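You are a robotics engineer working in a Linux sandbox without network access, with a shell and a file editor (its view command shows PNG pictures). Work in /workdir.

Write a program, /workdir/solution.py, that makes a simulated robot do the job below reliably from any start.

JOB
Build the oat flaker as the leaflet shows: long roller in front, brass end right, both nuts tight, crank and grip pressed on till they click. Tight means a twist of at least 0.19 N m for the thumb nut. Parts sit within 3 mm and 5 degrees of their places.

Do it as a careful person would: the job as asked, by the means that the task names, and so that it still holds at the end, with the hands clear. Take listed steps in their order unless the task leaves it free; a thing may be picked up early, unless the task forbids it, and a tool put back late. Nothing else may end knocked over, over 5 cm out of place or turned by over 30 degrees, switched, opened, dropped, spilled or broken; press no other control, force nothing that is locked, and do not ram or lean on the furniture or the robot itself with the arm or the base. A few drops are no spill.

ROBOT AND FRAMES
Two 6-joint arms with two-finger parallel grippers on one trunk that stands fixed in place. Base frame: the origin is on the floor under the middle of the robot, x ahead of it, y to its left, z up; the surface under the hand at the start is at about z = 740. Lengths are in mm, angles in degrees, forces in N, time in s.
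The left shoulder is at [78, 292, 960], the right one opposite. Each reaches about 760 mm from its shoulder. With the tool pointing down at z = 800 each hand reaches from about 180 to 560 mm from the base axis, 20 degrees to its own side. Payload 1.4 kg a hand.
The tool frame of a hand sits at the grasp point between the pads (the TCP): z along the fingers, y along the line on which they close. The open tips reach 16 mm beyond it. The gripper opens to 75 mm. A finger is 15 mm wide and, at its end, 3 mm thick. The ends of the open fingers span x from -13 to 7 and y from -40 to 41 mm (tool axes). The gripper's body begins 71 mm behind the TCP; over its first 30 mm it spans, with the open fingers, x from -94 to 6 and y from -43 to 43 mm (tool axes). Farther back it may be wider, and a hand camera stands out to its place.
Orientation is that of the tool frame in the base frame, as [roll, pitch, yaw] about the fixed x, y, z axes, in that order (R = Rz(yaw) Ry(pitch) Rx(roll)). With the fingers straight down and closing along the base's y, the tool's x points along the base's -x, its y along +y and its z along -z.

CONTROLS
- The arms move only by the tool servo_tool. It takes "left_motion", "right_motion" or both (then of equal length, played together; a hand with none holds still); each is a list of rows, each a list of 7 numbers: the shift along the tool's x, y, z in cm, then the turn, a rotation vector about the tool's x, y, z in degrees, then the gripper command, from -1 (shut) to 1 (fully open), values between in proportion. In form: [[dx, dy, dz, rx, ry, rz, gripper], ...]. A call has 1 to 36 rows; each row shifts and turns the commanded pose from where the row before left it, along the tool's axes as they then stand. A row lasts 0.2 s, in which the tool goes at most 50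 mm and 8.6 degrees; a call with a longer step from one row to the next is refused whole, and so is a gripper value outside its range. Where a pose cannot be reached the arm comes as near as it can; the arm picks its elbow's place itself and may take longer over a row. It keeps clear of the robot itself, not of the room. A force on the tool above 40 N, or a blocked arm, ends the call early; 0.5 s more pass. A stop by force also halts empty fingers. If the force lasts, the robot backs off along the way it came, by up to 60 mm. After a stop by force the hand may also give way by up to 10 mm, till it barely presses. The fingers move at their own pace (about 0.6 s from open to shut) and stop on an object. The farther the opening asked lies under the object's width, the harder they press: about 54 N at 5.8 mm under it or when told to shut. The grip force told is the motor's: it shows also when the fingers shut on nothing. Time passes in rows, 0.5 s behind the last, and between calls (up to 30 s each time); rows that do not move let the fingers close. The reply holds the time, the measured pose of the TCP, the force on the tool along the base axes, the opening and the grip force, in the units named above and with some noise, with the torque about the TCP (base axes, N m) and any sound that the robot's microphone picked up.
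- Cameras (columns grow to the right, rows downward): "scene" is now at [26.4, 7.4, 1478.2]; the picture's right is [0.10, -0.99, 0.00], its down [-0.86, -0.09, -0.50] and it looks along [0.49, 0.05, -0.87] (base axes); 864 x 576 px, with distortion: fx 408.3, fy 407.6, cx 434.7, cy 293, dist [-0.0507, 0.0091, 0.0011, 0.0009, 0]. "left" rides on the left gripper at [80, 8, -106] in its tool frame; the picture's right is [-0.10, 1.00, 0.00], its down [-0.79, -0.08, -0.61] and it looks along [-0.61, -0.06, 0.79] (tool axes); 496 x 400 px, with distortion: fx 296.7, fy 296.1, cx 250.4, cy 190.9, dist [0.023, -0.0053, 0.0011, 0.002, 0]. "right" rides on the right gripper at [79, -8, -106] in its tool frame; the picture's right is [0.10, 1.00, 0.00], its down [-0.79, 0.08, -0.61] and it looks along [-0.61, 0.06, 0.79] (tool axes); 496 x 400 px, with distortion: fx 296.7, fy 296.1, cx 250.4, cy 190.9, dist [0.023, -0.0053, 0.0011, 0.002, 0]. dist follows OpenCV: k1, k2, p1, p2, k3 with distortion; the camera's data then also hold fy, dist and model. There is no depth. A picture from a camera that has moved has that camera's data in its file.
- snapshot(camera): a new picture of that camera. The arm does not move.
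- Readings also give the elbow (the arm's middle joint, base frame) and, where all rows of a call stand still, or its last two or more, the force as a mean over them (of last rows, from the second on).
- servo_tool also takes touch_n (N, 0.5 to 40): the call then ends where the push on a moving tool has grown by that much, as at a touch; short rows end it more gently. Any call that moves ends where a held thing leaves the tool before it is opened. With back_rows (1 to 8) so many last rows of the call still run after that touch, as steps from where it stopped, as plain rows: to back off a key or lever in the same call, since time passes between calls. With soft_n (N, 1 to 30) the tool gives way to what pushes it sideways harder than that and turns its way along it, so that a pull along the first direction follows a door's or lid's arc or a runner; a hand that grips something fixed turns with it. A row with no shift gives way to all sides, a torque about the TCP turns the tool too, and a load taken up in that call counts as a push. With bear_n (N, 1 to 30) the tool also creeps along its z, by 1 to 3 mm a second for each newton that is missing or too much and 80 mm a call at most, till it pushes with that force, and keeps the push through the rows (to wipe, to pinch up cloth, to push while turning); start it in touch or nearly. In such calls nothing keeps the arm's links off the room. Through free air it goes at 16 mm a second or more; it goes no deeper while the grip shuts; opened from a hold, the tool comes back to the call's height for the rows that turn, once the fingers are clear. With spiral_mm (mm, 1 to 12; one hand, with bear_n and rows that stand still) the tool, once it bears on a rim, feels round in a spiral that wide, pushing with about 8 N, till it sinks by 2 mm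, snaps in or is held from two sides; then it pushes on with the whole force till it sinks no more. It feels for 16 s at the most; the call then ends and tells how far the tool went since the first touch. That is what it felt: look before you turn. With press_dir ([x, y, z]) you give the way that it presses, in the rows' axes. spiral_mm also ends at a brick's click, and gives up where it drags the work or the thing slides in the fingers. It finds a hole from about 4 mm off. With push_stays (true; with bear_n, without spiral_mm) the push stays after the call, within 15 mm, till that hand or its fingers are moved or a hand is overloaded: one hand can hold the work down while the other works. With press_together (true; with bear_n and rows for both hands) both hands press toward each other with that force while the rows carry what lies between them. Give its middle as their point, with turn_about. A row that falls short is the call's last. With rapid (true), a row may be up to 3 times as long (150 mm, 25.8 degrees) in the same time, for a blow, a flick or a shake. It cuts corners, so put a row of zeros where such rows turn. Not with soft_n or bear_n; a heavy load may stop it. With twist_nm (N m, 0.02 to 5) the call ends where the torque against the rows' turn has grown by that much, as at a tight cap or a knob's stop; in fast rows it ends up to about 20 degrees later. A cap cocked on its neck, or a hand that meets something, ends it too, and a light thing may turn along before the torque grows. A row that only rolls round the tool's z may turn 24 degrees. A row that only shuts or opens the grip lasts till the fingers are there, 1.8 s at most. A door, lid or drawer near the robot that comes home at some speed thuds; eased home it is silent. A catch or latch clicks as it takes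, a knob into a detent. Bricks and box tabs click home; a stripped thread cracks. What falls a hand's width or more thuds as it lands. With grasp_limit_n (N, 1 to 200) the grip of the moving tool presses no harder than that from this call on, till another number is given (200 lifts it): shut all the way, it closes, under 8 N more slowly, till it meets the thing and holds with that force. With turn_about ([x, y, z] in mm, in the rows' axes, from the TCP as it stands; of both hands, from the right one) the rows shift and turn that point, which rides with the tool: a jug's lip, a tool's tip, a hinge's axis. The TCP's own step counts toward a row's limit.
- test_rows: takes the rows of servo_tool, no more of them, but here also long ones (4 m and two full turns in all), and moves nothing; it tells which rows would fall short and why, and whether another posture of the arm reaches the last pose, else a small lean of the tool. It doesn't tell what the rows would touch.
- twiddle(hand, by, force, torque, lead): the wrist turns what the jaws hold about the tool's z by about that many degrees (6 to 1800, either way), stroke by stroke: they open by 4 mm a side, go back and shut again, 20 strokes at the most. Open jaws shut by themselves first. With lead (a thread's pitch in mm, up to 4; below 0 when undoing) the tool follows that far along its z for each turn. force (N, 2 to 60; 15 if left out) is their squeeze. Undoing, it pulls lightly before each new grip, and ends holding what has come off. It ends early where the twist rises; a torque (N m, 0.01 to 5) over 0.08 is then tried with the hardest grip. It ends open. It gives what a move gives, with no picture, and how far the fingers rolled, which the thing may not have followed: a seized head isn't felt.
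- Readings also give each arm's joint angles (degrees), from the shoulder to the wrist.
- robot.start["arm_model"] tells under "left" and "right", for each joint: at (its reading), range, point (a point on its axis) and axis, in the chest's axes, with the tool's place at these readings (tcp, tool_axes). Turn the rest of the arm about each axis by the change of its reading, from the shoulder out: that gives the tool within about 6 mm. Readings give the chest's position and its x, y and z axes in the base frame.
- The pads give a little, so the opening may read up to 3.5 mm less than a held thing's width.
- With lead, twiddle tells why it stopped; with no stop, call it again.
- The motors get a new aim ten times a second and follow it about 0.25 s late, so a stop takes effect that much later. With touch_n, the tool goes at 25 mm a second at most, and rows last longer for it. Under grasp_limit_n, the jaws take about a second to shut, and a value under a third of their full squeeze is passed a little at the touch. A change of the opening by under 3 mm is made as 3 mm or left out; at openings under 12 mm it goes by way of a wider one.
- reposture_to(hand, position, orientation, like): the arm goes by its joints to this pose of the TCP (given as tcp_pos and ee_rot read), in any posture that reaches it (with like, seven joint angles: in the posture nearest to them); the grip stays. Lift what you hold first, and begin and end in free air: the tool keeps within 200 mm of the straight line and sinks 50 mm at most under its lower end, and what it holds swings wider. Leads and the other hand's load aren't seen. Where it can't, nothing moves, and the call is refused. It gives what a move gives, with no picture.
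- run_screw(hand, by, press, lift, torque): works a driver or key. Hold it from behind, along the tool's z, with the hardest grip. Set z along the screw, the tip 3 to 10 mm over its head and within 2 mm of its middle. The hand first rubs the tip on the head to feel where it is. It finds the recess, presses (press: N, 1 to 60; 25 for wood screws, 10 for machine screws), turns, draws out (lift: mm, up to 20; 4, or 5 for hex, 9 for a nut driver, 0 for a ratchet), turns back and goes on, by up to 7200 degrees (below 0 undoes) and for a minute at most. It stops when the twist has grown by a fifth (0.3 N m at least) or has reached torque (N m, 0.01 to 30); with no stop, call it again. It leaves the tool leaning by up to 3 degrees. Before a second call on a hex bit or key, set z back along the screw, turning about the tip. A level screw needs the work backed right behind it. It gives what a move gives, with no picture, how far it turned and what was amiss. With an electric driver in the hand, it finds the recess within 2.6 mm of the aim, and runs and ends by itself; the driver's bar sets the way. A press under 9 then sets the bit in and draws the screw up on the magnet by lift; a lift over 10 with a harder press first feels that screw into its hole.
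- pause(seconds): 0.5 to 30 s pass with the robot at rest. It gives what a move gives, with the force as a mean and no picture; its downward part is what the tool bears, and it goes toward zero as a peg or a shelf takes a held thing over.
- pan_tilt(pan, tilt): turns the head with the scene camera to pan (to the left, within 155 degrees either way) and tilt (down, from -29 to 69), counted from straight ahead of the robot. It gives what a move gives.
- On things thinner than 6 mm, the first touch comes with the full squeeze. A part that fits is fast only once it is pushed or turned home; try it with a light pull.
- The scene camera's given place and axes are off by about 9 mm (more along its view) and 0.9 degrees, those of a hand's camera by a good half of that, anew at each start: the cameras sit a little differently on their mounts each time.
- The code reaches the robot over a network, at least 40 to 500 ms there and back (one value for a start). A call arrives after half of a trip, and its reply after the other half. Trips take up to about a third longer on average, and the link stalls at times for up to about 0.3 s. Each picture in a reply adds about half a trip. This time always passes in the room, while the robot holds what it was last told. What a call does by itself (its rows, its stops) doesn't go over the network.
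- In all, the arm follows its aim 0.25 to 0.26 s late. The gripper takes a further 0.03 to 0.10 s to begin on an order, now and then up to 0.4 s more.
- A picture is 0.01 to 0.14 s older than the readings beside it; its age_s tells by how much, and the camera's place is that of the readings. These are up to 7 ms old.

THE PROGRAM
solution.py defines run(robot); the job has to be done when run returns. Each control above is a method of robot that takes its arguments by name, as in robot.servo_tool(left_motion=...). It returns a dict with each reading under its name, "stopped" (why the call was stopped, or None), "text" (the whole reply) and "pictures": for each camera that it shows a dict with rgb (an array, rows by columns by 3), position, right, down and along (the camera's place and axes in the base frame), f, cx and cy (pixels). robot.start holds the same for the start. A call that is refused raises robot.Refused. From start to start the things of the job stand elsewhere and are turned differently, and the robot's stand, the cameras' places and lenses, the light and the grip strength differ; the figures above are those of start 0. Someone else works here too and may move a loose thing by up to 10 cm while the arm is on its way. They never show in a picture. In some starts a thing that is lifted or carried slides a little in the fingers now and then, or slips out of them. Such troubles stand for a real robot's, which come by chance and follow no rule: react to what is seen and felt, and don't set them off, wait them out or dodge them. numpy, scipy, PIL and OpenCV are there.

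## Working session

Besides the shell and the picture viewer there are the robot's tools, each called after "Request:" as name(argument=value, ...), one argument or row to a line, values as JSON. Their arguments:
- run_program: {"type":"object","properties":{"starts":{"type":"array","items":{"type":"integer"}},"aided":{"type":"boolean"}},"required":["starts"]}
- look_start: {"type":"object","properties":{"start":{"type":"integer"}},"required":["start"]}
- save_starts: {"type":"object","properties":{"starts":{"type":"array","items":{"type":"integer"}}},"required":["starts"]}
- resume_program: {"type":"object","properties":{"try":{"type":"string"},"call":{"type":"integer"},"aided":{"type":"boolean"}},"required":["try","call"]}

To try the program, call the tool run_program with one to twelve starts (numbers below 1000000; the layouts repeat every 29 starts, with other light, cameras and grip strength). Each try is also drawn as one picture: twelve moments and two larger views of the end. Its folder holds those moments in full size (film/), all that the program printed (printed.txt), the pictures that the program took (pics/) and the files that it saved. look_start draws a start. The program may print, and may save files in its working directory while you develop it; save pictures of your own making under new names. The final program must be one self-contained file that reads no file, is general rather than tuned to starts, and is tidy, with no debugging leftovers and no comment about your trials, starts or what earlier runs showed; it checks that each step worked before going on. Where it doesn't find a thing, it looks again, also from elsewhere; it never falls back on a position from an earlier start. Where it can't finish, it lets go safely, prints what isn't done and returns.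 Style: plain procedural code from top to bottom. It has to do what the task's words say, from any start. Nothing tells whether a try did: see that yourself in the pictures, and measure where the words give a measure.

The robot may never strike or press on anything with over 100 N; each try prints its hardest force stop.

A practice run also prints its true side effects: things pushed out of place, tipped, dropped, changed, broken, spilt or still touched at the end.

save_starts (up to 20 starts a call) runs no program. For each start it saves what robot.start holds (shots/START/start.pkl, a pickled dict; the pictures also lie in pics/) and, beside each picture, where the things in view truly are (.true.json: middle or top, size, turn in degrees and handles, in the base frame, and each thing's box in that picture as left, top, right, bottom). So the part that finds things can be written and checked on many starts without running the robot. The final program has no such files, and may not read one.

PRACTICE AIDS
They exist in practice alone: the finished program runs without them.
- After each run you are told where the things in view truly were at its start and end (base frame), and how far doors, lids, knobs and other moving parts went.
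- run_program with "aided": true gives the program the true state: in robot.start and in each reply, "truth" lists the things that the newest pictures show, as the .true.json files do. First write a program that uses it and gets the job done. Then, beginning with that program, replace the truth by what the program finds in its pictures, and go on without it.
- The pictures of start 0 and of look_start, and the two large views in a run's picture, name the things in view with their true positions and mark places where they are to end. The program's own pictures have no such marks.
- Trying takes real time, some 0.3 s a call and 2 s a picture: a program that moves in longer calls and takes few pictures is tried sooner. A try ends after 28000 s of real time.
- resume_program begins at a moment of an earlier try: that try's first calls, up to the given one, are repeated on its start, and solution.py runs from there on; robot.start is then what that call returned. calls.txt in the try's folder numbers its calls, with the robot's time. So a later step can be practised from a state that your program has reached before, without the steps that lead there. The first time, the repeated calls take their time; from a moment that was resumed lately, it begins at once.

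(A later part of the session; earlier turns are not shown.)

```bash
cd /workdir; cat src/j_handle.py src/l_job.py
```

```text
# ------------------------------------------------------------------ handling parts

IN_HAND = spread((0.4, 0.1, 0.4), (0.15, 0.7, 0.15))
ON_TABLE = spread((0.5, 0.5, 0.05), (0.03, 0.03, 0.3))


def track_loose(view, name):
    """Fits a thing, or the plainest part of it, that stands on the table and may have been nudged."""
    members = [other for other, thing in things.items() if thing["found"] and root_of(other) == name]
    plainest = max(members, key=lambda other: shown(view, other))
    seen = track(view, plainest, name, ON_TABLE, upright(where(name), PARTS[things[name]["kind"]]["centre"]))
    merits = confirm(view, set(members) - {plainest})
    return seen or max(merits.values(), default=0) > 0.5


def track_held(view, name):
    return track(view, name, name, IN_HAND, inv(things[name]["local"]))


def check_place(robot, hand, name):
    """Looks at a part that is about to be taken. If it has gone, finds it and starts the step anew."""
    view, root = look(robot, hand), root_of(name)
    confirm(view, [other for other in near(middle_of(name), 110) if root_of(other) != root])
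    if not track_loose(view, root) and shown(view, name) > 70 and not things[name]["vouched"]:
        point = middle_of(name)
        if not search(view, name, point, 130):
            view = look_at(robot, hand, point, 300)
            if not search(view, name, point, 150):
                belief["phantoms"].append((things[name]["kind"], where(name)))
                things[name]["found"] = False
        things[name]["vouched"] = things[name]["found"] and np.linalg.norm(middle_of(name) - point) < 3
        raise Mishap("the %s was not where it had been seen" % name)


def outside(hold, T):
    """The pose on a hold's way out from the tool pose T at which the open hand is well clear."""
    hand, world = hold["hand"], surroundings(hold["hand"])
    poses = [shift(*hold["way"] * share) @ T for share in (1.0, 1.5, 2.0, 2.5)]
    rooms = [room(robot_shapes(hand, U, hold["opening"]), world, 15) if slack(hand, U) > 0 else -1 for U in poses]
    return poses[np.argmax(np.array(rooms) - 1.5 * np.arange(4) - 99 * (np.minimum.accumulate(rooms) < 2))]


def take(robot, name, hold, out):
    """Grasps a part and draws it out of its place."""
    hand, shape = hold["hand"], PARTS[things[name]["kind"]]
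    arm, grasp, width = arms[hand], grasps_of(shape)["pose"][hold["g"]], grasps_of(shape)["width"][hold["g"]]
    regauge(name, nearest_alike(shape, where(name), hold["pose"]))
    if not arms[OTHER[hand]]["busy"]:
        park(robot, OTHER[hand])
    start = inv(where(name)) @ outside(hold, where(name) @ grasp)
    travel(robot, hand, where(name) @ start, hold["opening"])
    arm["hold"] = hold
    for share in (0.55, 0.0):
        check_place(robot, hand, name)
        T = where(name) @ grasp
        if slack(hand, T) < -2 or room(robot_shapes(hand, T, hold["opening"]), surroundings(hand), 0, TABLE - 1) < -0.5:
            raise Mishap("the %s has to be taken another way" % name)
        settle(robot, hand, shift(*hold["way"] * share) @ T, 3.0 if share else 1.3, 2.0 if share else 1.0)
    set_opening(robot, hand, 0)
    things[name]["vouched"] = False
    if not width - 4.5 < arm["width"] < width + 2.5 or arm["width"] < 0.3:
        loosen(name, 8 * ON_TABLE, upright(where(name), shape["centre"]))
        raise Mishap("the fingers missed the %s" % name)
    attach(name, hand)
    loosen(name, spread((0.5, 3, 0.5), (3, 1.0, 3)), inv(things[name]["local"]))
    expect(name, inv(grasp), spread((30, 0.25, 30), (0.6, 45, 0.6)), inv(things[name]["local"]))
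    arm.update(holds=name, span=width)
    T = arm["exit"] = shift(*out) @ where(hand)
    glide(robot, hand, T, 8)
    note_trail(hand)
    if gap(where(hand), T)[0] > 6:
        glide(robot, hand, T, 8)
    track_held(look(robot, hand), name)


def let_go(robot, name, hold, parent):
    """Opens the hand where it is and draws it back."""
    hand = hold["hand"]
    attach(name, parent)
    arms[hand].update(holds=None, span=0.0, exit=outside(hold, where(hand)))
    set_opening(robot, hand, hold["opening"])
    glide(robot, hand, arms[hand]["exit"], 10)
    note_trail(hand)


def set_down(robot, name, hold):
    """Puts the part that a hand holds on the table."""
    hand, shape = hold["hand"], PARTS[things[name]["kind"]]

    def tool(height):
        return shift(z=height) @ hold["pose"] @ inv(things[name]["local"])

    travel(robot, hand, tool(25))
    view = look(robot, hand)
    track_held(view, name)
    confirm(view, near(hold["pose"][:3, 3], 130))
    settle(robot, hand, tool(7), 3.0, 2.0)
    glide(robot, hand, tool(-5), 3)
    offset = apply(where(name), shape["centre"]) - apply(hold["pose"], shape["centre"])
    let_go(robot, name, hold, None)
    lay(name, shift(*offset[:2]) @ hold["pose"], 2.0, 3.0)
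    things[name]["fell"] = abs(hold["pose"][2, :3] @ shape["rests"][0][2, :3]) < 0.99 or things[name]["fell"]
    check_place(robot, hand, name)


def way_out(name):
    """How a part is first lifted."""
    return Z * (45 if things[name]["kind"] in ("long", "short") else 25)


def move_aside(robot, name, finals=()):
    """Puts a part down elsewhere; with final holds given, so that it comes nearer to being held in one of them."""
    start = stance(name, where(name), way_out(name))
    holds = stopover(name, start, finals)
    if not holds:
        raise Mishap("the %s cannot be reached" % name)
    take(robot, name, holds[0], start["out"])
    set_down(robot, name, holds[1])


def put_away(robot, hand):
    """Puts down what a hand holds, wherever that can be done with the grasp that it has."""
    name, g = arms[hand]["holds"], arms[hand]["hold"]["g"]
    shape = PARTS[things[name]["kind"]]
    poses, crowding = spare_poses(name)
    for k, in ranked(hold_costs(shape, poses, [arms[hand]["hold"]]) + crowding, 60):
        hold = is_free(name, poses[k]) and checked_hold(stance(name, poses[k]), HANDS.index(hand), g)
        if hold:
            return set_down(robot, name, hold)
    raise Mishap("there is no room to put the %s down" % name)


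def recover(robot):
    """Takes both hands out of the work and empties them."""
    for hand, arm in arms.items():
        arm["busy"] = False
        if not arm["holds"] and arm["opening"] < 5:
            set_opening(robot, hand, arm["hold"]["opening"])
        goal, arm["exit"] = arm["exit"], None
        if goal is not None and gap(where(hand), goal)[0] > 8:
            glide(robot, hand, goal, 6)
    for hand, arm in arms.items():
        if arm["holds"]:
            put_away(robot, hand)


def fetch(robot, names, pose, out, **wishes):
    """Takes one of the named parts so that it can be brought to a pose. Returns its name and the hold at that pose."""
    names = sorted(names, key=lambda name: np.linalg.norm(middle_of(name) - pose[:3, 3]))
    for _ in range(4):
        for name in names:
            start, end = stance(name, where(name), way_out(name)), stance(name, pose, out, **wishes)
            holds = common_grasp(start, end)
            if holds:
                take(robot, name, holds[0], start["out"])
                return name, holds[1]
        finals = varied_holds(stance(names[0], pose, out, **wishes))
        if not finals:
            raise Mishap("the place of the %s cannot be reached" % names[0])
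        move_aside(robot, names[0], finals)
    raise Mishap("the %s cannot be held as needed" % names[0])


# ------------------------------------------------------------------ fitting parts together

def seat_for(name, hold, host, seat, out):
    """A seat as the hand has to meet it, given that the part may be held in another of its like poses."""
    shape = PARTS[things[name]["kind"]]
    return dict(name=name, hand=hold["hand"], host=host, local=seat @ shape["alike"][hold["v"]], out=out, lever=min(130, 3 * shape["radius"]))


def tool_over(fit, height):
    return where(fit["host"]) @ shift(*fit["out"] * height) @ fit["local"] @ inv(things[fit["name"]]["local"])


def height_of(fit):
    return (apply(inv(where(fit["host"])), where(fit["name"])[:3, 3]) - fit["local"][:3, 3]) @ fit["out"]


def inward(fit):
    return -where(fit["host"])[:3, :3] @ fit["out"]


def inspect(robot, fit):
    view = look(robot, fit["hand"])
    held = track_held(view, fit["name"])
    return track_loose(view, "base") and held


def lead(robot, fit, heights, force, share, **options):
    """Aims the part at these heights over its seat, one a row, with a push behind it.

    Meanwhile it is stirred sideways and about its way with a fading share of the push, so that it finds its fit."""
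    hand, way = fit["hand"], inward(fit)
    point = where(fit["name"])[:3, 3]
    first = np.cross(way, X if abs(way[0]) < 0.7 else Y)
    first /= np.linalg.norm(first)
    phases, rows = dice.uniform(0, 2 * np.pi, 5), []
    for k, height in enumerate(heights):
        wave = np.sin(2 * np.pi * k / np.array([6.1, 4.6, 9.7, 5.3, 4.0]) + phases) * (k < len(heights) - 1)
        push = force * min(1, (k + 1) / 3)
        aside = share * min(push, 5) * (1 - 0.6 * k / len(heights))
        wrench = push * way + aside * (wave[0] * first + wave[1] * np.cross(way, first)), fit["lever"] * aside * wave[2] * way
        rows.append(joint_aim(hand, tool_over(fit, height)) + lead_for(hand, point, *wrench) + 1.3 * FRICTION * np.r_[wave[[3, 4, 4]], 0, 0, 0])
    return play_joints(robot, {hand: rows}, **options)


def line_up(robot, fit, height):
    """Holds the part still, by sight, straight over its seat."""
    hand = fit["hand"]
    for _ in range(4):
        settle(robot, hand, tool_over(fit, height), tries=1)
        inspect(robot, fit)
        off = untwist(inv(where(fit["name"])) @ where(fit["host"]) @ shift(*fit["out"] * height_of(fit)) @ fit["local"])
        if np.linalg.norm(off[:3]) < 1.1 and np.degrees(np.linalg.norm(off[3:])) < 0.8:
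            return


def enter(robot, fit, gate):
    """Leads a part from free air into the first thing that guides it."""
    for attempt in range(5):
        line_up(robot, fit, gate + 4)
        lead(robot, fit, gate + np.array([3, 2, 1, 0, -1, -2, -3.5, -5, -5]), 0, 0)
        for share in (0.4 + 0.05 * attempt, 0.6 + 0.05 * attempt):
            if height_of(fit) > gate - 2.5:
                lead(robot, fit, [gate - 2] * 20, 3.5, share)
        if height_of(fit) < gate - 2.5:
            return
        relax(robot, fit["hand"])
        lead(robot, fit, gate + np.array([1, 4, 7, 7]), 0, 0)
    raise Mishap("the %s would not go in" % fit["name"])


def slide_home(robot, fit, gates):
    """Leads a part on along what guides it, through further gates, to its seat."""
    stuck = 0
    while height_of(fit) > (1.2 if stuck < 2 else 2.5):
        before = height_of(fit)
        if stuck > 4:
            raise Mishap("the %s jammed" % fit["name"])
        if stuck:
            lead(robot, fit, [before - 1] * 20, 2.5 + 2 * stuck, 0.7)
        else:
            goal = max(0, before - 36, *[gate - 3 for gate in gates if gate < before - 2])
            lead(robot, fit, np.r_[np.arange(before - 3, goal, -3), goal, goal, goal], 2.0, 0.7)
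        stuck = 0 if height_of(fit) < before - 2 and (stuck or height_of(fit) < goal + 2) else stuck + 1
        if stuck == 3 or stuck == 2 and height_of(fit) < 6:
            relax(robot, fit["hand"])
            inspect(robot, fit)
    relax(robot, fit["hand"])


def bring(robot, fit, gate):
    """Carries a held part to just before its seat's first gate."""
    travel(robot, fit["hand"], tool_over(fit, gate + 22))
    inspect(robot, fit)
    settle(robot, fit["hand"], tool_over(fit, gate + 8), tries=1)


def insert(robot, fit, gates):
    bring(robot, fit, gates[0])
    enter(robot, fit, gates[0])
    slide_home(robot, fit, gates)


def check_seated(robot, fit, seat):
    """Makes sure by a picture that a part that was let go sits in its seat."""
    name = fit["name"]
    put(name, fit["host"], seat, spread(0.4, 0.5))
    view = look(robot, fit["hand"])
    things[name]["found"] = False
    track_loose(view, "base")
    things[name]["found"] = True
    seen = track(view, name, name, spread(0.5, 0.7), upright(where(name), PARTS[things[name]["kind"]]["centre"]))
    distance, angle = gap(things[name]["local"], seat)
    if not seen or distance > 2.5 or angle > 4:
        raise Mishap("the %s does not sit in its place" % name)
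    expect(name, seat, spread(0.3, 0.4))
    things[name]["placed"] = True


# ------------------------------------------------------------------ the steps of the leaflet

def spare(kind):
    return [name for name, thing in things.items() if thing["kind"] == kind and thing["found"] and not thing["placed"]]


def seated_at(kind, pose):
    """The part of a kind that has been placed at a pose on the base."""
    placed = [name for name, thing in things.items() if thing["kind"] == kind and thing["placed"]]
    return min(placed, key=lambda name: gap(where(name), where("base") @ pose)[0])


def mount(robot, kind, host, seat, gates, out=Z, **wishes):
    """Fetches a part and sets it into its seat on the host."""
    name, hold = fetch(robot, spare(kind), where(host) @ seat, where(host)[:3, :3] @ out * (gates[0] + 22), fine=True, **wishes)
    fit = seat_for(name, hold, host, seat, out)
    insert(robot, fit, gates)
    let_go(robot, name, hold, host)
    check_seated(robot, fit, seat)


def mount_bearing(robot, side, back):
    mount(robot, "bearing", seated_at("cheek", shift(45 * side)), shift(0, 18.6 * back, 75.4), [30])


def screw_nut(robot, side):
    seat = shift(45 * side, 0, 137.9)
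    name, hold = fetch(robot, spare("nut"), where("base") @ seat, 35 * Z, fine=True, axial=True)
    fit = seat_for(name, hold, "base", seat, Z)
    travel(robot, fit["hand"], tool_over(fit, 30))
    inspect(robot, fit)
    let_go(robot, name, hold, "base")
    check_seated(robot, fit, seat)


STEPS = ([("base", place_base)]
         + [("cheek", mount, "cheek", "base", shift(45 * side, 0, 13.2), [136, 5.5]) for side in BOTH]
         + [("bearing", mount_bearing, side, back) for back in (1, -1) for side in BOTH]
         + [("short roller", mount, "short", "base", shift(0, 18.6, 100.2), [36, 22]),
            ("long roller", mount, "long", "base", shift(0, -18.6, 100.2), [36, 22])]
         + [("keeper", mount, "keeper", "base", shift(45 * side, 0, 105.2), [32, 13.3]) for side in BOTH]
         + [("deck", mount, "deck", "base", shift(0, 0, 130.2), [20.6])]
         + [("nut", screw_nut, side) for side in BOTH]
         + [("hopper", mount, "hopper", "deck", shift(z=1.2), [6.5]),
            ("lid", mount, "lid", "hopper", shift(z=80.5), [7.5])])


def attempt(robot, label, step, *details):
    """Does a step, starting it anew after a mishap. Returns whether it got done."""
    for _ in range(8):
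        try:
            recover(robot)
            step(robot, *details)
            return True
        except (Mishap, robot.Refused) as trouble:
            print("%s: %s" % (label, trouble))
    return False


def withdraw(robot):
    for hand in HANDS:
        park(robot, hand, 75)


def do_step(robot, step, *details):
    refresh(robot)
    step(robot, *details)


def run(robot):
    begin(robot)
    left = list(STEPS)
    if attempt(robot, "finding the parts", survey):
        while left and attempt(robot, left[0][0], do_step, *left[0][1:]):
            left.pop(0)
    attempt(robot, "drawing back", withdraw)
    print("not done: " + ", ".join(step[0] for step in left) if left else "done")
```

View /workdir/runs/019_start0/film.png

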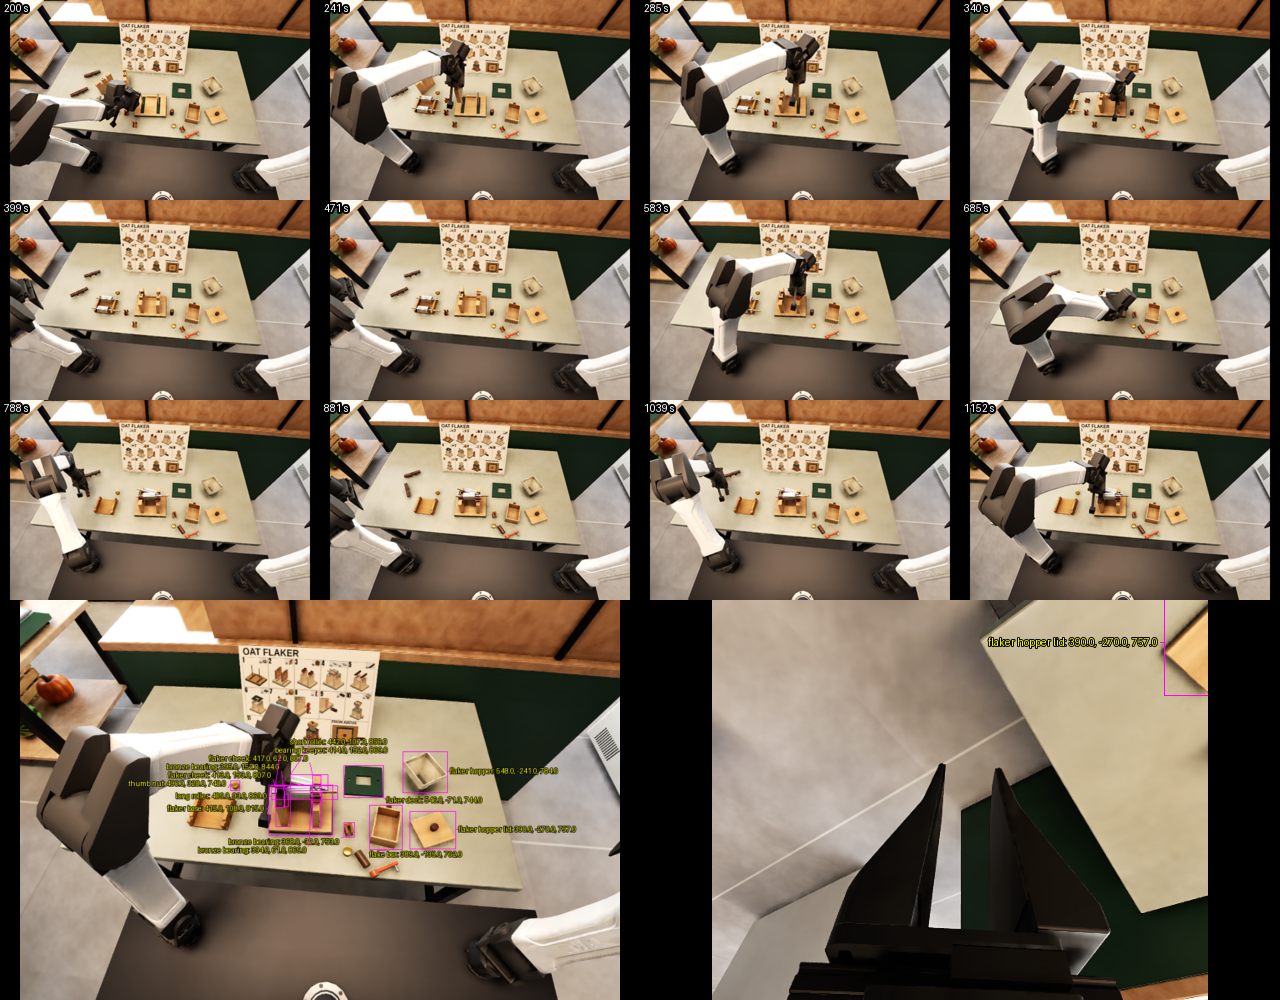

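```bash
cd /workdir; ls runs/018_start0 runs/019_start0 | head -50; head -5 runs/018_start0/calls.txt | cut -c1-250; python3 - <<'E'
a=open('runs/018_start0/calls.txt').read().split('\n'); b=open('runs/019_start0/calls.txt').read().split('\n')
print(len(a),len(b))
n=0
for i,(x,y) in enumerate(zip(a,b)):
    if x!=y:
        print(i,x[:200]);print(i,y[:200]); n+=1
        if n>4: break
E
```

```text
runs/018_start0:
calls.pkl
calls.txt
film
film.png
log.txt
looks.pkl
pics
printed.txt
solution.py
state_02.pkl
state_03.pkl
state_04.pkl
state_05.pkl
state_06.pkl
state_07.pkl
state_08.pkl
state_09.pkl
state_end.pkl

runs/019_start0:
calls.pkl
calls.txt
film
film.png
log.txt
looks.pkl
pics
printed.txt
solution.py
state_end.pkl
1 1.4 s pan_tilt
2 4.6 s servo_tool
3 8.2 s servo_tool
4 8.2 s snapshot
5 8.3 s snapshot
458 561
198 199 360.9 s servo_tool
198 199 361.0 s servo_tool
199 200 361.6 s servo_tool
199 200 361.7 s servo_tool
200 201 362.4 s servo_tool
200 201 362.5 s servo_tool
201 202 363.8 s servo_tool
201 202 363.9 s servo_tool
202 203 365.4 s servo_tool
202 203 365.5 s servo_tool
```

```bash
cd /workdir; cat src/e_vision.py src/f_find.py
```

```text
# ------------------------------------------------------------------ matching shapes to pictures

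def camera_place(picture):
    u, _, v = np.linalg.svd(np.array([picture["right"], picture["down"], picture["along"]]).T)
    T = shift(*picture["position"])
    T[:3, :3] = u @ v
    return T


def pixels(view, Q):
    z = np.maximum(Q[..., 2], 1.0)
    x, y = Q[..., 0] / z, Q[..., 1] / z
    k1, k2, p1, p2 = view["dist"][:4]
    r = np.minimum(x * x + y * y, 2.5)
    gain = 1 + k1 * r + k2 * r * r
    return np.stack([view["f"] * (x * gain + 2 * p1 * x * y + p2 * (r + 2 * x * x)) + view["cx"],
                     view["fy"] * (y * gain + p1 * (r + 2 * y * y) + 2 * p2 * x * y) + view["cy"]], -1)


def hidden(shape, T, Q):
    """Which points Q, in the camera's frame, lie behind the shape at pose T."""
    out = np.zeros(len(Q), bool)
    middle = apply(T, shape["mid"])
    share = np.clip(Q @ middle / (Q * Q).sum(1), 0, 1)
    near = np.linalg.norm(Q * share[:, None] - middle, axis=1) < shape["radius"]
    if near.any():
        planes = shape["planes"]
        ahead = planes[:, :, :3] @ (T[:3, :3].T @ T[:3, 3]) - planes[:, :, 3] - 0.2
        pace = planes[:, :, :3] @ (Q[near] @ T[:3, :3]).T
        share = ahead[:, :, None] / np.where(np.abs(pace) < 1e-9, 1e-9, pace)
        enters = np.where(pace <= -1e-9, share, 0).max(1)
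        leaves = np.where(pace > -1e-9, share, 1).min(1)
        out[near] = (np.maximum(enters, 0) < np.minimum(leaves, 1)).any(0)
    return out


def in_sight(view, Q, chosen, covers):
    """Of the chosen points, those that are in the picture and not covered."""
    uv = pixels(view, Q)
    height, width = view["rgb"].shape[:2]
    chosen = np.flatnonzero(chosen & (Q[:, 2] > 20) & (uv > 2).all(1) & (uv < (width - 3, height - 3)).all(1))
    for shape, T in covers:
        if len(chosen):
            chosen = chosen[~hidden(shape, T, Q[chosen])]
    return chosen, uv[chosen]


def seen_edges(view, shape, T, covers):
    """The edge points of a shape that show: index, pixel, normal in the picture and length in pixels."""
    edge, R = shape["edge"], T[:3, :3]
    Q = apply(T, edge[:, :3])
    outline = (edge[:, 6:9] @ R.T * Q).sum(1) * (edge[:, 9:12] @ R.T * Q).sum(1) < 0
    index, uv = in_sight(view, Q, outline | (edge[:, 12] == 0), [(shape, T), *covers])
    along = (pixels(view, Q[index] + 0.1 * edge[index, 3:6] @ R.T) - uv) * 10
    scale = np.linalg.norm(along, axis=1) + 1e-9
    return index, uv, along[:, ::-1] * (-1, 1) / scale[:, None], scale * edge[index, 13]


def seen_skin(view, shape, T, covers):
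    """The face points of a shape that show: index, pixel and area in pixels."""
    Q = apply(T, shape["skin"])
    facing = -(shape["normals"] @ T[:3, :3].T * Q).sum(1)
    index, uv = in_sight(view, Q, facing > 0, [(shape, T), *covers])
    return index, uv, shape["patch"] * view["f"] ** 2 * facing[index] / Q[index, 2] ** 3


def edge_slope(view, T, P, normal):
    """How far edge points move along their normals in the picture when the shape is twisted."""
    Q = apply(T, P)
    pull = normal * (view["f"], view["fy"]) / Q[:, 2:]
    pull = np.c_[pull, -(pull * Q[:, :2]).sum(1) / Q[:, 2]] @ T[:3, :3]
    return np.c_[pull, np.cross(P, pull)]


def edge_peaks(view, uv, normal, reach):
    """Places and strengths of the steps in brightness or colour along each normal."""
    s = np.arange(-reach - 1, reach + 1.01, 0.5)
    line = 0
    for aside in (-1.2, 0, 1.2):
        at = (uv[:, None] + s[:, None] * normal[:, None] + aside * (normal[:, ::-1] * (1, -1))[:, None]).astype(np.float32)
        line = line + cv2.remap(view["tone"], at[..., 0], at[..., 1], cv2.INTER_LINEAR, borderMode=cv2.BORDER_REPLICATE) / 3
    line = np.exp(line)
    step = np.linalg.norm(line[:, 2:] - line[:, :-2], axis=2)
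    before, here, after = step[:, :-2], step[:, 1:-1], step[:, 2:]
    peak = (here > before) & (here >= after)
    contrast = (here / line[:, 2:-2].mean(2)) ** 2
    return (s[2:-2] + 0.25 * peak * (before - after) / np.minimum(before - 2 * here + after, -1e-6),
            peak * contrast / (contrast + 0.06 ** 2))


def fit_edges(view, shape, T, expected, doubt, covers, widths=(3, 2, 1)):
    """Draws a shape onto the edges of the picture, held near its expected pose by the covariance `doubt`."""
    hold = np.linalg.inv(doubt + np.diag(spread(0.1, 0.05) ** 2))
    for width in widths:
        index, uv, normal, length = seen_edges(view, shape, T, covers)
        if length.sum() < 25:
            return dict(pose=T, quality=0.0, length=0.0)
        place, strength = edge_peaks(view, uv, normal, int(2.5 * width + 1))
        P, share, rows = shape["edge"][index, :3], np.minimum(length / 6, 1), np.arange(len(index))
        for narrow in (width, 0.8 * width, 0.65 * width):
            miss = place - ((pixels(view, apply(T, P)) - uv) * normal).sum(1)[:, None]
            match = strength * np.exp(-0.5 * (miss / narrow) ** 2)
            miss, match = miss[rows, match.argmax(1)], match.max(1)
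            slope = edge_slope(view, T, P, normal)
            weight = match * share / max(narrow, 0.7) ** 2
            info, pull = slope.T @ (slope * weight[:, None]), slope.T @ (weight * miss)
            step = np.linalg.solve(info + hold, pull - hold @ untwist(inv(expected) @ T))
            T = T @ twist(step)
    off = untwist(inv(expected) @ T)
    return dict(pose=T, quality=match @ share / share.sum(), length=length.sum(), info=info,
                pull=pull - info @ step + info @ off, strain=off @ hold @ off)


def edge_map(view, blur):
    """Edge strength for each of 12 directions of the normal, flattened."""
    if ("edges", blur) not in view:
        gx, gy = (cv2.Sobel(view["tone"], cv2.CV_32F, k, 1 - k, scale=1 / 8) for k in (1, 0))
        xx, yy, xy = (gx * gx).sum(2), (gy * gy).sum(2), (gx * gy).sum(2)
        layers = []
        for a in np.arange(12) * np.pi / 12:
            power = np.maximum(np.cos(a) ** 2 * xx + np.sin(a) ** 2 * yy + np.sin(2 * a) * xy, 0)
            layer = np.sqrt(power) / (np.sqrt(power) + 0.08) * (power / (xx + yy + 1e-9)) ** 4
            layer = cv2.dilate(layer.astype(np.float32), np.ones((2 * int(blur) - 1,) * 2, np.uint8))
            layers.append(cv2.GaussianBlur(layer, (0, 0), 0.8 * blur))
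        view["edges", blur] = np.array(layers)
    return view["edges", blur]


def thinned(weights, most):
    return np.searchsorted(np.cumsum(weights), (np.arange(most) + 0.5) / most * weights.sum())


def direction(normal):
    return np.round(np.arctan2(normal[:, 1], normal[:, 0]) * 12 / np.pi).astype(int) % 12


def look_up(maps, layer, uv):
    at = np.round(uv).astype(int)
    return maps[layer, np.clip(at[..., 1], 0, maps.shape[1] - 1), np.clip(at[..., 0], 0, maps.shape[2] - 1)]


def guesses(view, shape, T, doubt, covers, count=4):
    """The poses within the doubt about T whose edges match the picture best."""
    index, uv, normal, length = seen_edges(view, shape, T, covers)
    if length.sum() < 25:
        return []
    few = thinned(length, 120)
    P, normal = shape["edge"][index[few], :3], normal[few]
    root = np.linalg.cholesky(doubt + np.diag(spread(0.01, 0.01) ** 2))
    _, sizes, ways = np.linalg.svd(edge_slope(view, T, P, normal) @ root / np.sqrt(len(P)), full_matrices=False)
    if sizes[0] < 0.8:
        return [T]
    pitch = 1.5
    while np.prod(2 * np.floor(3.2 * sizes / pitch) + 1) > 30000:
        pitch *= 1.15
    grid = np.array(list(itertools.product(*[np.arange(-int(3.2 * s / pitch), int(3.2 * s / pitch) + 1) * pitch / s for s in sizes])))
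    grid = grid[(grid ** 2).sum(1) < 14]
    steps = grid @ ways @ root.T
    turned = np.cross(steps[:, None, 3:], P)
    Q = apply(T, P + steps[:, None, :3] + turned + np.cross(steps[:, None, 3:], turned) / 2)
    score = look_up(edge_map(view, 1 if pitch < 2.5 else 2 if pitch < 5 else 3), direction(normal), pixels(view, Q)).mean(1)
    score -= 0.002 * (grid ** 2).sum(1)
    found = []
    while len(found) < count and score.max() > 0:
        best = score.argmax()
        found.append(T @ twist(steps[best]))
        score[np.linalg.norm((grid - grid[best]) * sizes, axis=1) < 2 * pitch] = 0
    return found


def match_shape(view, shape, T, doubt, covers):
    fits = [fit_edges(view, shape, start, T, doubt, covers) for start in guesses(view, shape, T, doubt, covers)]
    return max(fits, key=lambda fit: fit["quality"] - 0.003 * fit.get("strain", 0), default=dict(quality=0.0, length=0.0))


def take_fit(fit, slope):
    """Feeds a fit into the filter; `slope` belongs to the pose that the fit was held to."""
    sizes, ways = np.linalg.eigh(fit["info"])
    root = (ways * np.sqrt(np.maximum(sizes, 1e-9))).T
    noise = 2 * np.eye(6) + root @ np.diag(spread(0.15, 0.1) ** 2) @ root.T
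    learn(root @ slope, np.linalg.solve(root.T, fit["pull"]), noise)


FINGER_OUTLINE = np.array([[4.43, 24.97, -60.0], [8.61, 23.29, -55.11], [7.74, 6.65, -12.86], [6.55, 2.5, 15.94],
                           [5.79, -0.03, 15.97], [-4.84, -0.03, 15.98], [-18.23, -0.11, 0.09],
                           [-36.24, 1.11, -19.99], [-54.53, 2.05, -41.99]])


def finger_edges(width):
    rows = []
    for side in (-1, 1):
        line = FINGER_OUTLINE * (1, side, 1) + (0, side * width / 2, 0)
        for a, b, n in zip(line, line[1:], (3, 14, 10, 2, 4, 5, 6, 6)):
            rows += [[*(a + (b - a) * (k + 0.5) / n), *(b - a) / np.linalg.norm(b - a), *[0] * 7, 3] for k in range(n)]
    return dict(edge=np.array(rows), mid=np.zeros(3), radius=0)


def find_mount(view, hand, width):
    """The place of a hand's camera, from the outline of the fingers in its picture."""
    fit = match_shape(view, finger_edges(width), inv(MOUNT[hand]), np.diag(spread((4, 4, 6), 0.3) ** 2), [])
    return inv(fit["pose"]) if fit["quality"] > 0.45 else None


FINGER_SHADES = {side: hull_of([solid([(x, side * y, z) for z, back, front, thick in cut for x in (back, front) for y in (-0.6, thick)])
                                for cut in (((17, -5.5, 7.3, 3.5), (-13, -31, 8.7, 7.7)),
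                                            ((-13, -31, 8.7, 7.7), (-55, -68, 9.5, 24.5), (-66, -94, 9.5, 26)))]) for side in (1, -1)}
RAIL_SHADE = hull_of([box((-20, 9.5), (-38, 27), (-80, -62))])
PALM_SHADE = hull_of([box((-94, -2), 48, (-110, -70))])


def own_shades(hand, width):
    """What a hand hides from its own camera, in the tool's frame."""
    rail = shift(y=width / 2) if hand == "left" else shift(y=11 - width / 2)
    return [(FINGER_SHADES[1], shift(y=width / 2)), (FINGER_SHADES[-1], shift(y=-width / 2)), (RAIL_SHADE, rail), (PALM_SHADE, EYE)]


def new_view(picture):
    return dict(picture, tone=cv2.GaussianBlur(np.log(picture["rgb"].astype(np.float32) + 30), (0, 0), 0.6))


# ------------------------------------------------------------------ finding things

def colour_table():
    """How well each quantised colour suits each material."""
    grid = np.stack(np.meshgrid(*[np.arange(64)] * 3, indexing="ij"), -1).reshape(-1, 3) * TONE_STEP + TONE_LOW
    grid, table = (grid * (1, 1, 0.25)).astype(np.float32), []
    for tolerance, *line in PALETTE.values():
        line, away = np.array(line, np.float32) * (1, 1, 0.25), np.inf
        for a, b in zip(line, line[1:]):
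            share = np.clip((grid - a) @ (b - a) / ((b - a) @ (b - a)), 0, 1)
            away = np.minimum(away, np.linalg.norm(grid - a - share[:, None] * (b - a), axis=1))
        table.append(1 / (1 + (away / tolerance / 1.3) ** 6))
    return np.array(table, np.float32).reshape(-1, 64, 64, 64)


TONE_LOW, TONE_STEP = np.array([-0.6, -1.3, -3.0]), np.array([0.028, 0.027, 0.056])
SUITS = colour_table()
TABLE_CELLS = np.array([(x, y, TABLE) for x in range(270, 680, 12) for y in range(-480, 600, 12)], float)


def camera_of(view):
    return where(view["rides"]) @ view["mount"]


def known_shapes(skip):
    return [(PARTS[thing["kind"]], where(name)) for name, thing in things.items() if name != skip and thing["found"]]


def covers_for(view, skip=None):
    """All that may hide a thing in a picture, in the camera's frame."""
    back = inv(camera_of(view))
    known = [(shape, back @ T) for shape, T in known_shapes(skip)]
    return [(shape, T) for shape, T in view["shades"] + known if apply(T, shape["mid"])[2] > -shape["radius"]]


def covered(view, skip=None):
    """The mask of the pixels that show something known, with the picture's border."""
    mask = np.ones(view["rgb"].shape[:2], np.uint8)
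    mask[1:-1, 1:-1] = 0
    for shape, T in covers_for(view, skip):
        for s in shape["solids"]:
            Q = apply(T, s["points"])
            if Q[:, 2].min() > 5:
                cv2.fillConvexPoly(mask, cv2.convexHull(np.round(pixels(view, Q)).astype(np.int32)), 1)
    return mask[None] > 0


def colour_maps(view):
    """How well each pixel suits each material, judged against the bare table."""
    if "colours" not in view:
        tone = np.log(cv2.GaussianBlur(view["rgb"].astype(np.float32), (0, 0), 0.6) + 10)
        Q = apply(inv(camera_of(view)), TABLE_CELLS)
        uv = in_sight(view, Q, True, [])[1]
        uv = np.round(uv[~look_up(covered(view), 0, uv)]).astype(int)
        if len(uv) > 25 or view["rides"] not in belief["white"]:
            bare = tone[uv[:, 1], uv[:, 0]] if len(uv) else tone.reshape(-1, 3)
            belief["white"][view["rides"]] = np.median(bare[bare[:, 2] >= np.percentile(bare[:, 2], 30)], axis=0)
        tone -= belief["white"][view["rides"]]
        tone = np.stack([tone[..., 0] - tone[..., 1], tone[..., 2] - tone[..., 1], tone[..., 1]], -1)
        a, b, c = np.moveaxis(np.clip((tone - TONE_LOW) / TONE_STEP + 0.5, 0, 63).astype(int), -1, 0)
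        view["colours"] = SUITS[:, a, b, c]
    return view["colours"]


def sight(shape, eye):
    """A few edge and face points of a shape that show from about this place."""
    eye = eye - shape["mid"]
    far = np.linalg.norm(eye)
    key = (*np.round(eye / far * 5), np.round(np.log2(far)))
    if key not in shape["sights"]:
        T, edge = shift(*-eye - shape["mid"]), shape["edge"]
        Q = apply(T, edge[:, :3])
        shows = ((edge[:, 6:9] * Q).sum(1) * (edge[:, 9:12] * Q).sum(1) < 0) | (edge[:, 12] == 0)
        shows[shows] = ~hidden(shape, T, Q[shows])
        edges = thinned(shows * edge[:, 13] * np.linalg.norm(np.cross(edge[:, 3:6], Q), axis=1), 60)
        Q = apply(T, shape["skin"][::3])
        faces = 3 * thinned(np.maximum(-(shape["normals"][::3] * Q).sum(1), 0) * ~hidden(shape, T, Q), 24)
        shape["sights"][key] = edge[edges, :3], edge[edges, 3:6], shape["skin"][faces], shape["paint"][faces]
    return shape["sights"][key]


def sweep(view, shape, rest, middle, reach, mask):
    """Scores a shape lying in this way all over a part of the table. Returns the best poses with their scores."""
    back, eye = inv(camera_of(view)), camera_of(view)[:3, 3]
    far = max(np.linalg.norm(eye - middle), 150)
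    pitch = max(min(shape["radius"] / 14, 9.0), 1.5 * far / view["f"])
    edges, colours = edge_map(view, int(np.clip(round(pitch * view["f"] / far / 2.2), 1, 5))), colour_maps(view)
    steps = np.arange(-reach, reach, pitch)
    cells = np.stack(np.meshgrid(steps + middle[0], steps + middle[1], [middle[2]]), -1).reshape(-1, 3)
    cells = cells[(cells[:, 0] > 200) & (cells[:, 0] < 860) & (np.linalg.norm(cells - middle, axis=1) < reach)]
    Q = apply(back, cells + apply(rest, shape["centre"]))
    index, uv = in_sight(view, Q, True, [])
    size = int(0.7 * shape["radius"] * view["f"] / far) + 1
    paints, counts = np.unique(shape["paint"], return_counts=True)
    likely = cv2.blur(np.tensordot(counts / counts.sum(), colours[paints], 1) * ~mask[0], (size, size))
    busy = cv2.blur((edge_map(view, 1).max(0) > 0.4) * ~mask[0] * 1.0, (2 * size, 2 * size))
    cells = cells[index[(look_up(likely[None], 0, uv) > 0.12) & (look_up(busy[None], 0, uv) > min(0.12, 2.0 / size))]]
    upright_axis = [k for k in range(3) if abs(rest[2, k]) > 0.99]
    full = 1 if shape["spin"] in upright_axis else 180 if len(shape["twins"]) > 1 and 2 in upright_axis else 360
    yaws = np.arange(*shape.get("yaws", (0, full)), np.clip(np.degrees(1.3 * pitch / shape["radius"]), 3, 15))
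    tiles, member = np.unique(np.round(cells / (far / 4)), axis=0, return_inverse=True)
    rows = []
    for tile in range(len(tiles)):
        spots = cells[member.ravel() == tile]
        centre, Q = spots.mean(0), apply(back, spots).astype(np.float32)[:, None]
        for yaw in yaws:
            T = turn(2, yaw) @ rest
            P, along, skin, paint = sight(shape, apply(inv(T), eye - centre))
            uv = pixels(view, Q + (apply(T, skin) @ back[:3, :3].T).astype(np.float32))
            blind = look_up(mask, 0, uv)
            colour = np.where(blind, 0.4, look_up(colours, paint, uv)).mean(1)
            good = np.flatnonzero((colour > 0.45) & (blind.mean(1) < 0.75))
            if len(good):
                ends = pixels(view, apply(back @ shift(*centre) @ T, np.stack([P, P + along])))
                uv = pixels(view, Q[good] + (apply(T, P) @ back[:3, :3].T).astype(np.float32))
                edge = look_up(edges, direction((ends[1] - ends[0])[:, ::-1] * (-1, 1)), uv)
                score = np.where(look_up(mask, 0, uv), 0.15, edge).mean(1) * colour[good]
                rows += [(score[k], *spots[good[k]], yaw) for k in np.argsort(-score)[:6]]
    rows, best = np.array(rows).reshape(-1, 5), []
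    while len(rows) and len(best) < 6:
        top = rows[rows[:, 0].argmax()]
        best.append((top[0], shift(*top[1:4]) @ turn(2, top[4]) @ rest))
        rows = rows[(np.linalg.norm(rows[:, 1:4] - top[1:4], axis=1) > 2.5 * pitch) | (np.abs(wrap(rows[:, 4] - top[4])) > 25)]
    return best


def judged(view, name, covers, start=None):
    """Fits a thing near where it is believed to be, and rates the fit by edges and colours."""
    shape = PARTS[things[name]["kind"]]
    T, slope = relative(name, view["rides"])
    T, doubt = inv(view["mount"]) @ T, slope @ belief["cov"] @ slope.T
    if start is None:
        fit = match_shape(view, shape, T, doubt, covers)
    else:
        fit = fit_edges(view, shape, inv(camera_of(view)) @ start, T, doubt, covers, (4, 2.5, 1.5, 1))
    fit.update(slope=slope, merit=0.0, trust=0.0)
    if fit["quality"] > 0:
        index, uv, area = seen_skin(view, shape, fit["pose"], covers)
        suits = look_up(colour_maps(view), shape["paint"][index], uv)
        fit["colour"] = (suits @ area + 8) / (area.sum() + 10)
        fit["merit"] = fit["quality"] * min(1.0, 0.15 + fit["colour"] / 0.8) - 0.003 * fit["strain"]
        fit["trust"] = fit["quality"] * min(1.0, 0.6 + 0.6 * fit["colour"]) - 0.003 * fit["strain"]
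    return fit


def nearest_alike(shape, T, to):
    """Of the poses in which a shape looks as at T, the nearest to another."""
    poses = T @ shape["alike"]
    T = poses[np.einsum("nij,ij->n", poses[:, :3, :3], to[:3, :3]).argmax()]
    if shape["spin"] is None:
        return T
    return T @ turn(shape["spin"], np.degrees(untwist(inv(T) @ to)[3 + shape["spin"]]))


def lay(name, T, mm=4.0, degrees=6.0):
    """Believes a thing to lie on the table at about this pose."""
    put(name, None, T, spread((mm, mm, 0.3), (0.4, 0.4, degrees)), upright(T, PARTS[things[name]["kind"]]["centre"]))


def whole_length(view, shape, T):
    """How many pixels of edge a shape would show in a picture without bounds or covers."""
    boundless = dict(view, rgb=np.empty((3000, 3000, 0)), cx=1500, cy=1500)
    return seen_edges(boundless, shape, T, [])[3].sum() + 1e-9


def search(view, name, middle=(450, 50), reach=620, least=0.47):
    """Looks for a thing on the table round a place. Where it is not seen, the belief stays as it was."""
    thing, shape = things[name], PARTS[things[name]["kind"]]
    before, cov = dict(thing), belief["cov"].copy()
    mask, covers = covered(view, name), covers_for(view, name)
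    rests = shape["rests"][:None if thing["fell"] else shape["usual"]]
    poses = [found for rest in rests for found in sweep(view, shape, rest, np.array([*middle[:2], TABLE]), reach, mask)]
    fits = []
    for _, T in sorted(poses, key=lambda found: -found[0])[:10]:
        lay(name, T)
        fit = judged(view, name, covers, T)
        if fit["merit"] > 0:
            pose = camera_of(view) @ fit["pose"]
            clash = (any(clearance(shape, pose, other, U, 0) < -5 for other, U in known_shapes(name))
                     or any(gap(pose, U)[0] < 12 for kind, U in belief["phantoms"] if kind == thing["kind"]))
            fit["rank"] = -1 if clash else fit["merit"] - 0.25 * max(0.9 - fit["length"] / whole_length(view, shape, fit["pose"]), 0)
            fits.append((fit, T))
    fit, T = max(fits, key=lambda pair: pair[0]["rank"], default=(dict(rank=-1), None))
    thing.update(before)
    belief["cov"] = cov
    if fit["rank"] < least:
        return None
    if thing["found"] and thing["parent"] is None:
        same = judged(view, name, covers, nearest_alike(shape, camera_of(view) @ fit["pose"], where(name)))
        if same["quality"] > fit["quality"] - 0.04 and same["strain"] < 22:
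            take_fit(same, same["slope"])
            return fit
    lay(name, T)
    take_fit(fit, fit["slope"])
    thing["found"] = True
    return fit


def shown(view, name):
    """How many pixels of a thing's edges ought to show in a picture."""
    return seen_edges(view, PARTS[things[name]["kind"]], inv(camera_of(view)) @ where(name), covers_for(view, name))[3].sum()


def track(view, name, mover, sd, axes, least=0.42):
    """Fits a thing after `mover`, which it is or rides on, may have shifted by about `sd` or, rarely, much more."""
    cov, covers, fits = belief["cov"], covers_for(view, name), []
    for scale in (1, 6):
        belief["cov"] = cov.copy()
        loosen(mover, sd * scale, axes)
        fits.append((judged(view, name, covers), belief["cov"]))
    near, far = fits[0][0], fits[1][0]
    fit, belief["cov"] = fits[int(far["trust"] > max(near["trust"] + 0.04 + 20 / (far["length"] + 1), least + 0.05))]
    if fit["trust"] > least:
        take_fit(fit, fit["slope"])
    return fit["trust"] > least


def confirm(view, names, least=0.45):
    """Fits the named things that show well enough, the plainest first. Returns the merit of each."""
    sizes = {name: shown(view, name) for name in names if things[name]["found"]}
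    merits = {}
    for name in sorted(sizes, key=sizes.get, reverse=True):
        if sizes[name] > 70:
            fit = judged(view, name, covers_for(view, name))
            merits[name] = fit["merit"]
            if fit["merit"] > least:
                take_fit(fit, fit["slope"])
    return merits


def tie_in(view):
    """Finds a camera's pose from all things in its picture at once, while that pose is still in much doubt."""
    back = inv(camera_of(view))
    sizes = {name: shown(view, name) for name, thing in things.items() if thing["found"] and name != "leaflet"}
    plainest = max(sizes, key=sizes.get)
    shape, rows = PARTS[things[plainest]["kind"]], []
    for name in sizes:
        own, T = PARTS[things[name]["kind"]], inv(where(plainest)) @ where(name)
        edge = own["edge"][seen_edges(view, own, back @ where(name), covers_for(view, name))[0]]
        rows.append(np.c_[apply(T, edge[:, :3]), edge[:, 3:6] @ T[:3, :3].T, np.zeros((len(edge), 7)), edge[:, 13]])
    whole, T = dict(edge=np.vstack(rows), mid=np.zeros(3), radius=0), back @ where(plainest)
    slope = relative(plainest, view["rides"])[1]
    doubt = slope @ belief["cov"] @ slope.T
    starts = [T] + guesses(view, whole, T, doubt, view["shades"], 8) + guesses(view, shape, T, doubt, view["shades"], 8)
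    fits = [fit_edges(view, whole, start, T, doubt, view["shades"], (8, 5, 3, 2)) for start in starts]
    best = max(fits, key=lambda fit: fit["quality"] - 0.002 * fit.get("strain", 0))
    if best["quality"] > 0.6:
        learn(slope, untwist(inv(T) @ best["pose"]), np.diag(spread(1.5, 0.5) ** 2))
        confirm(view, sizes, 0.52)
    return best["quality"] > 0.6
```

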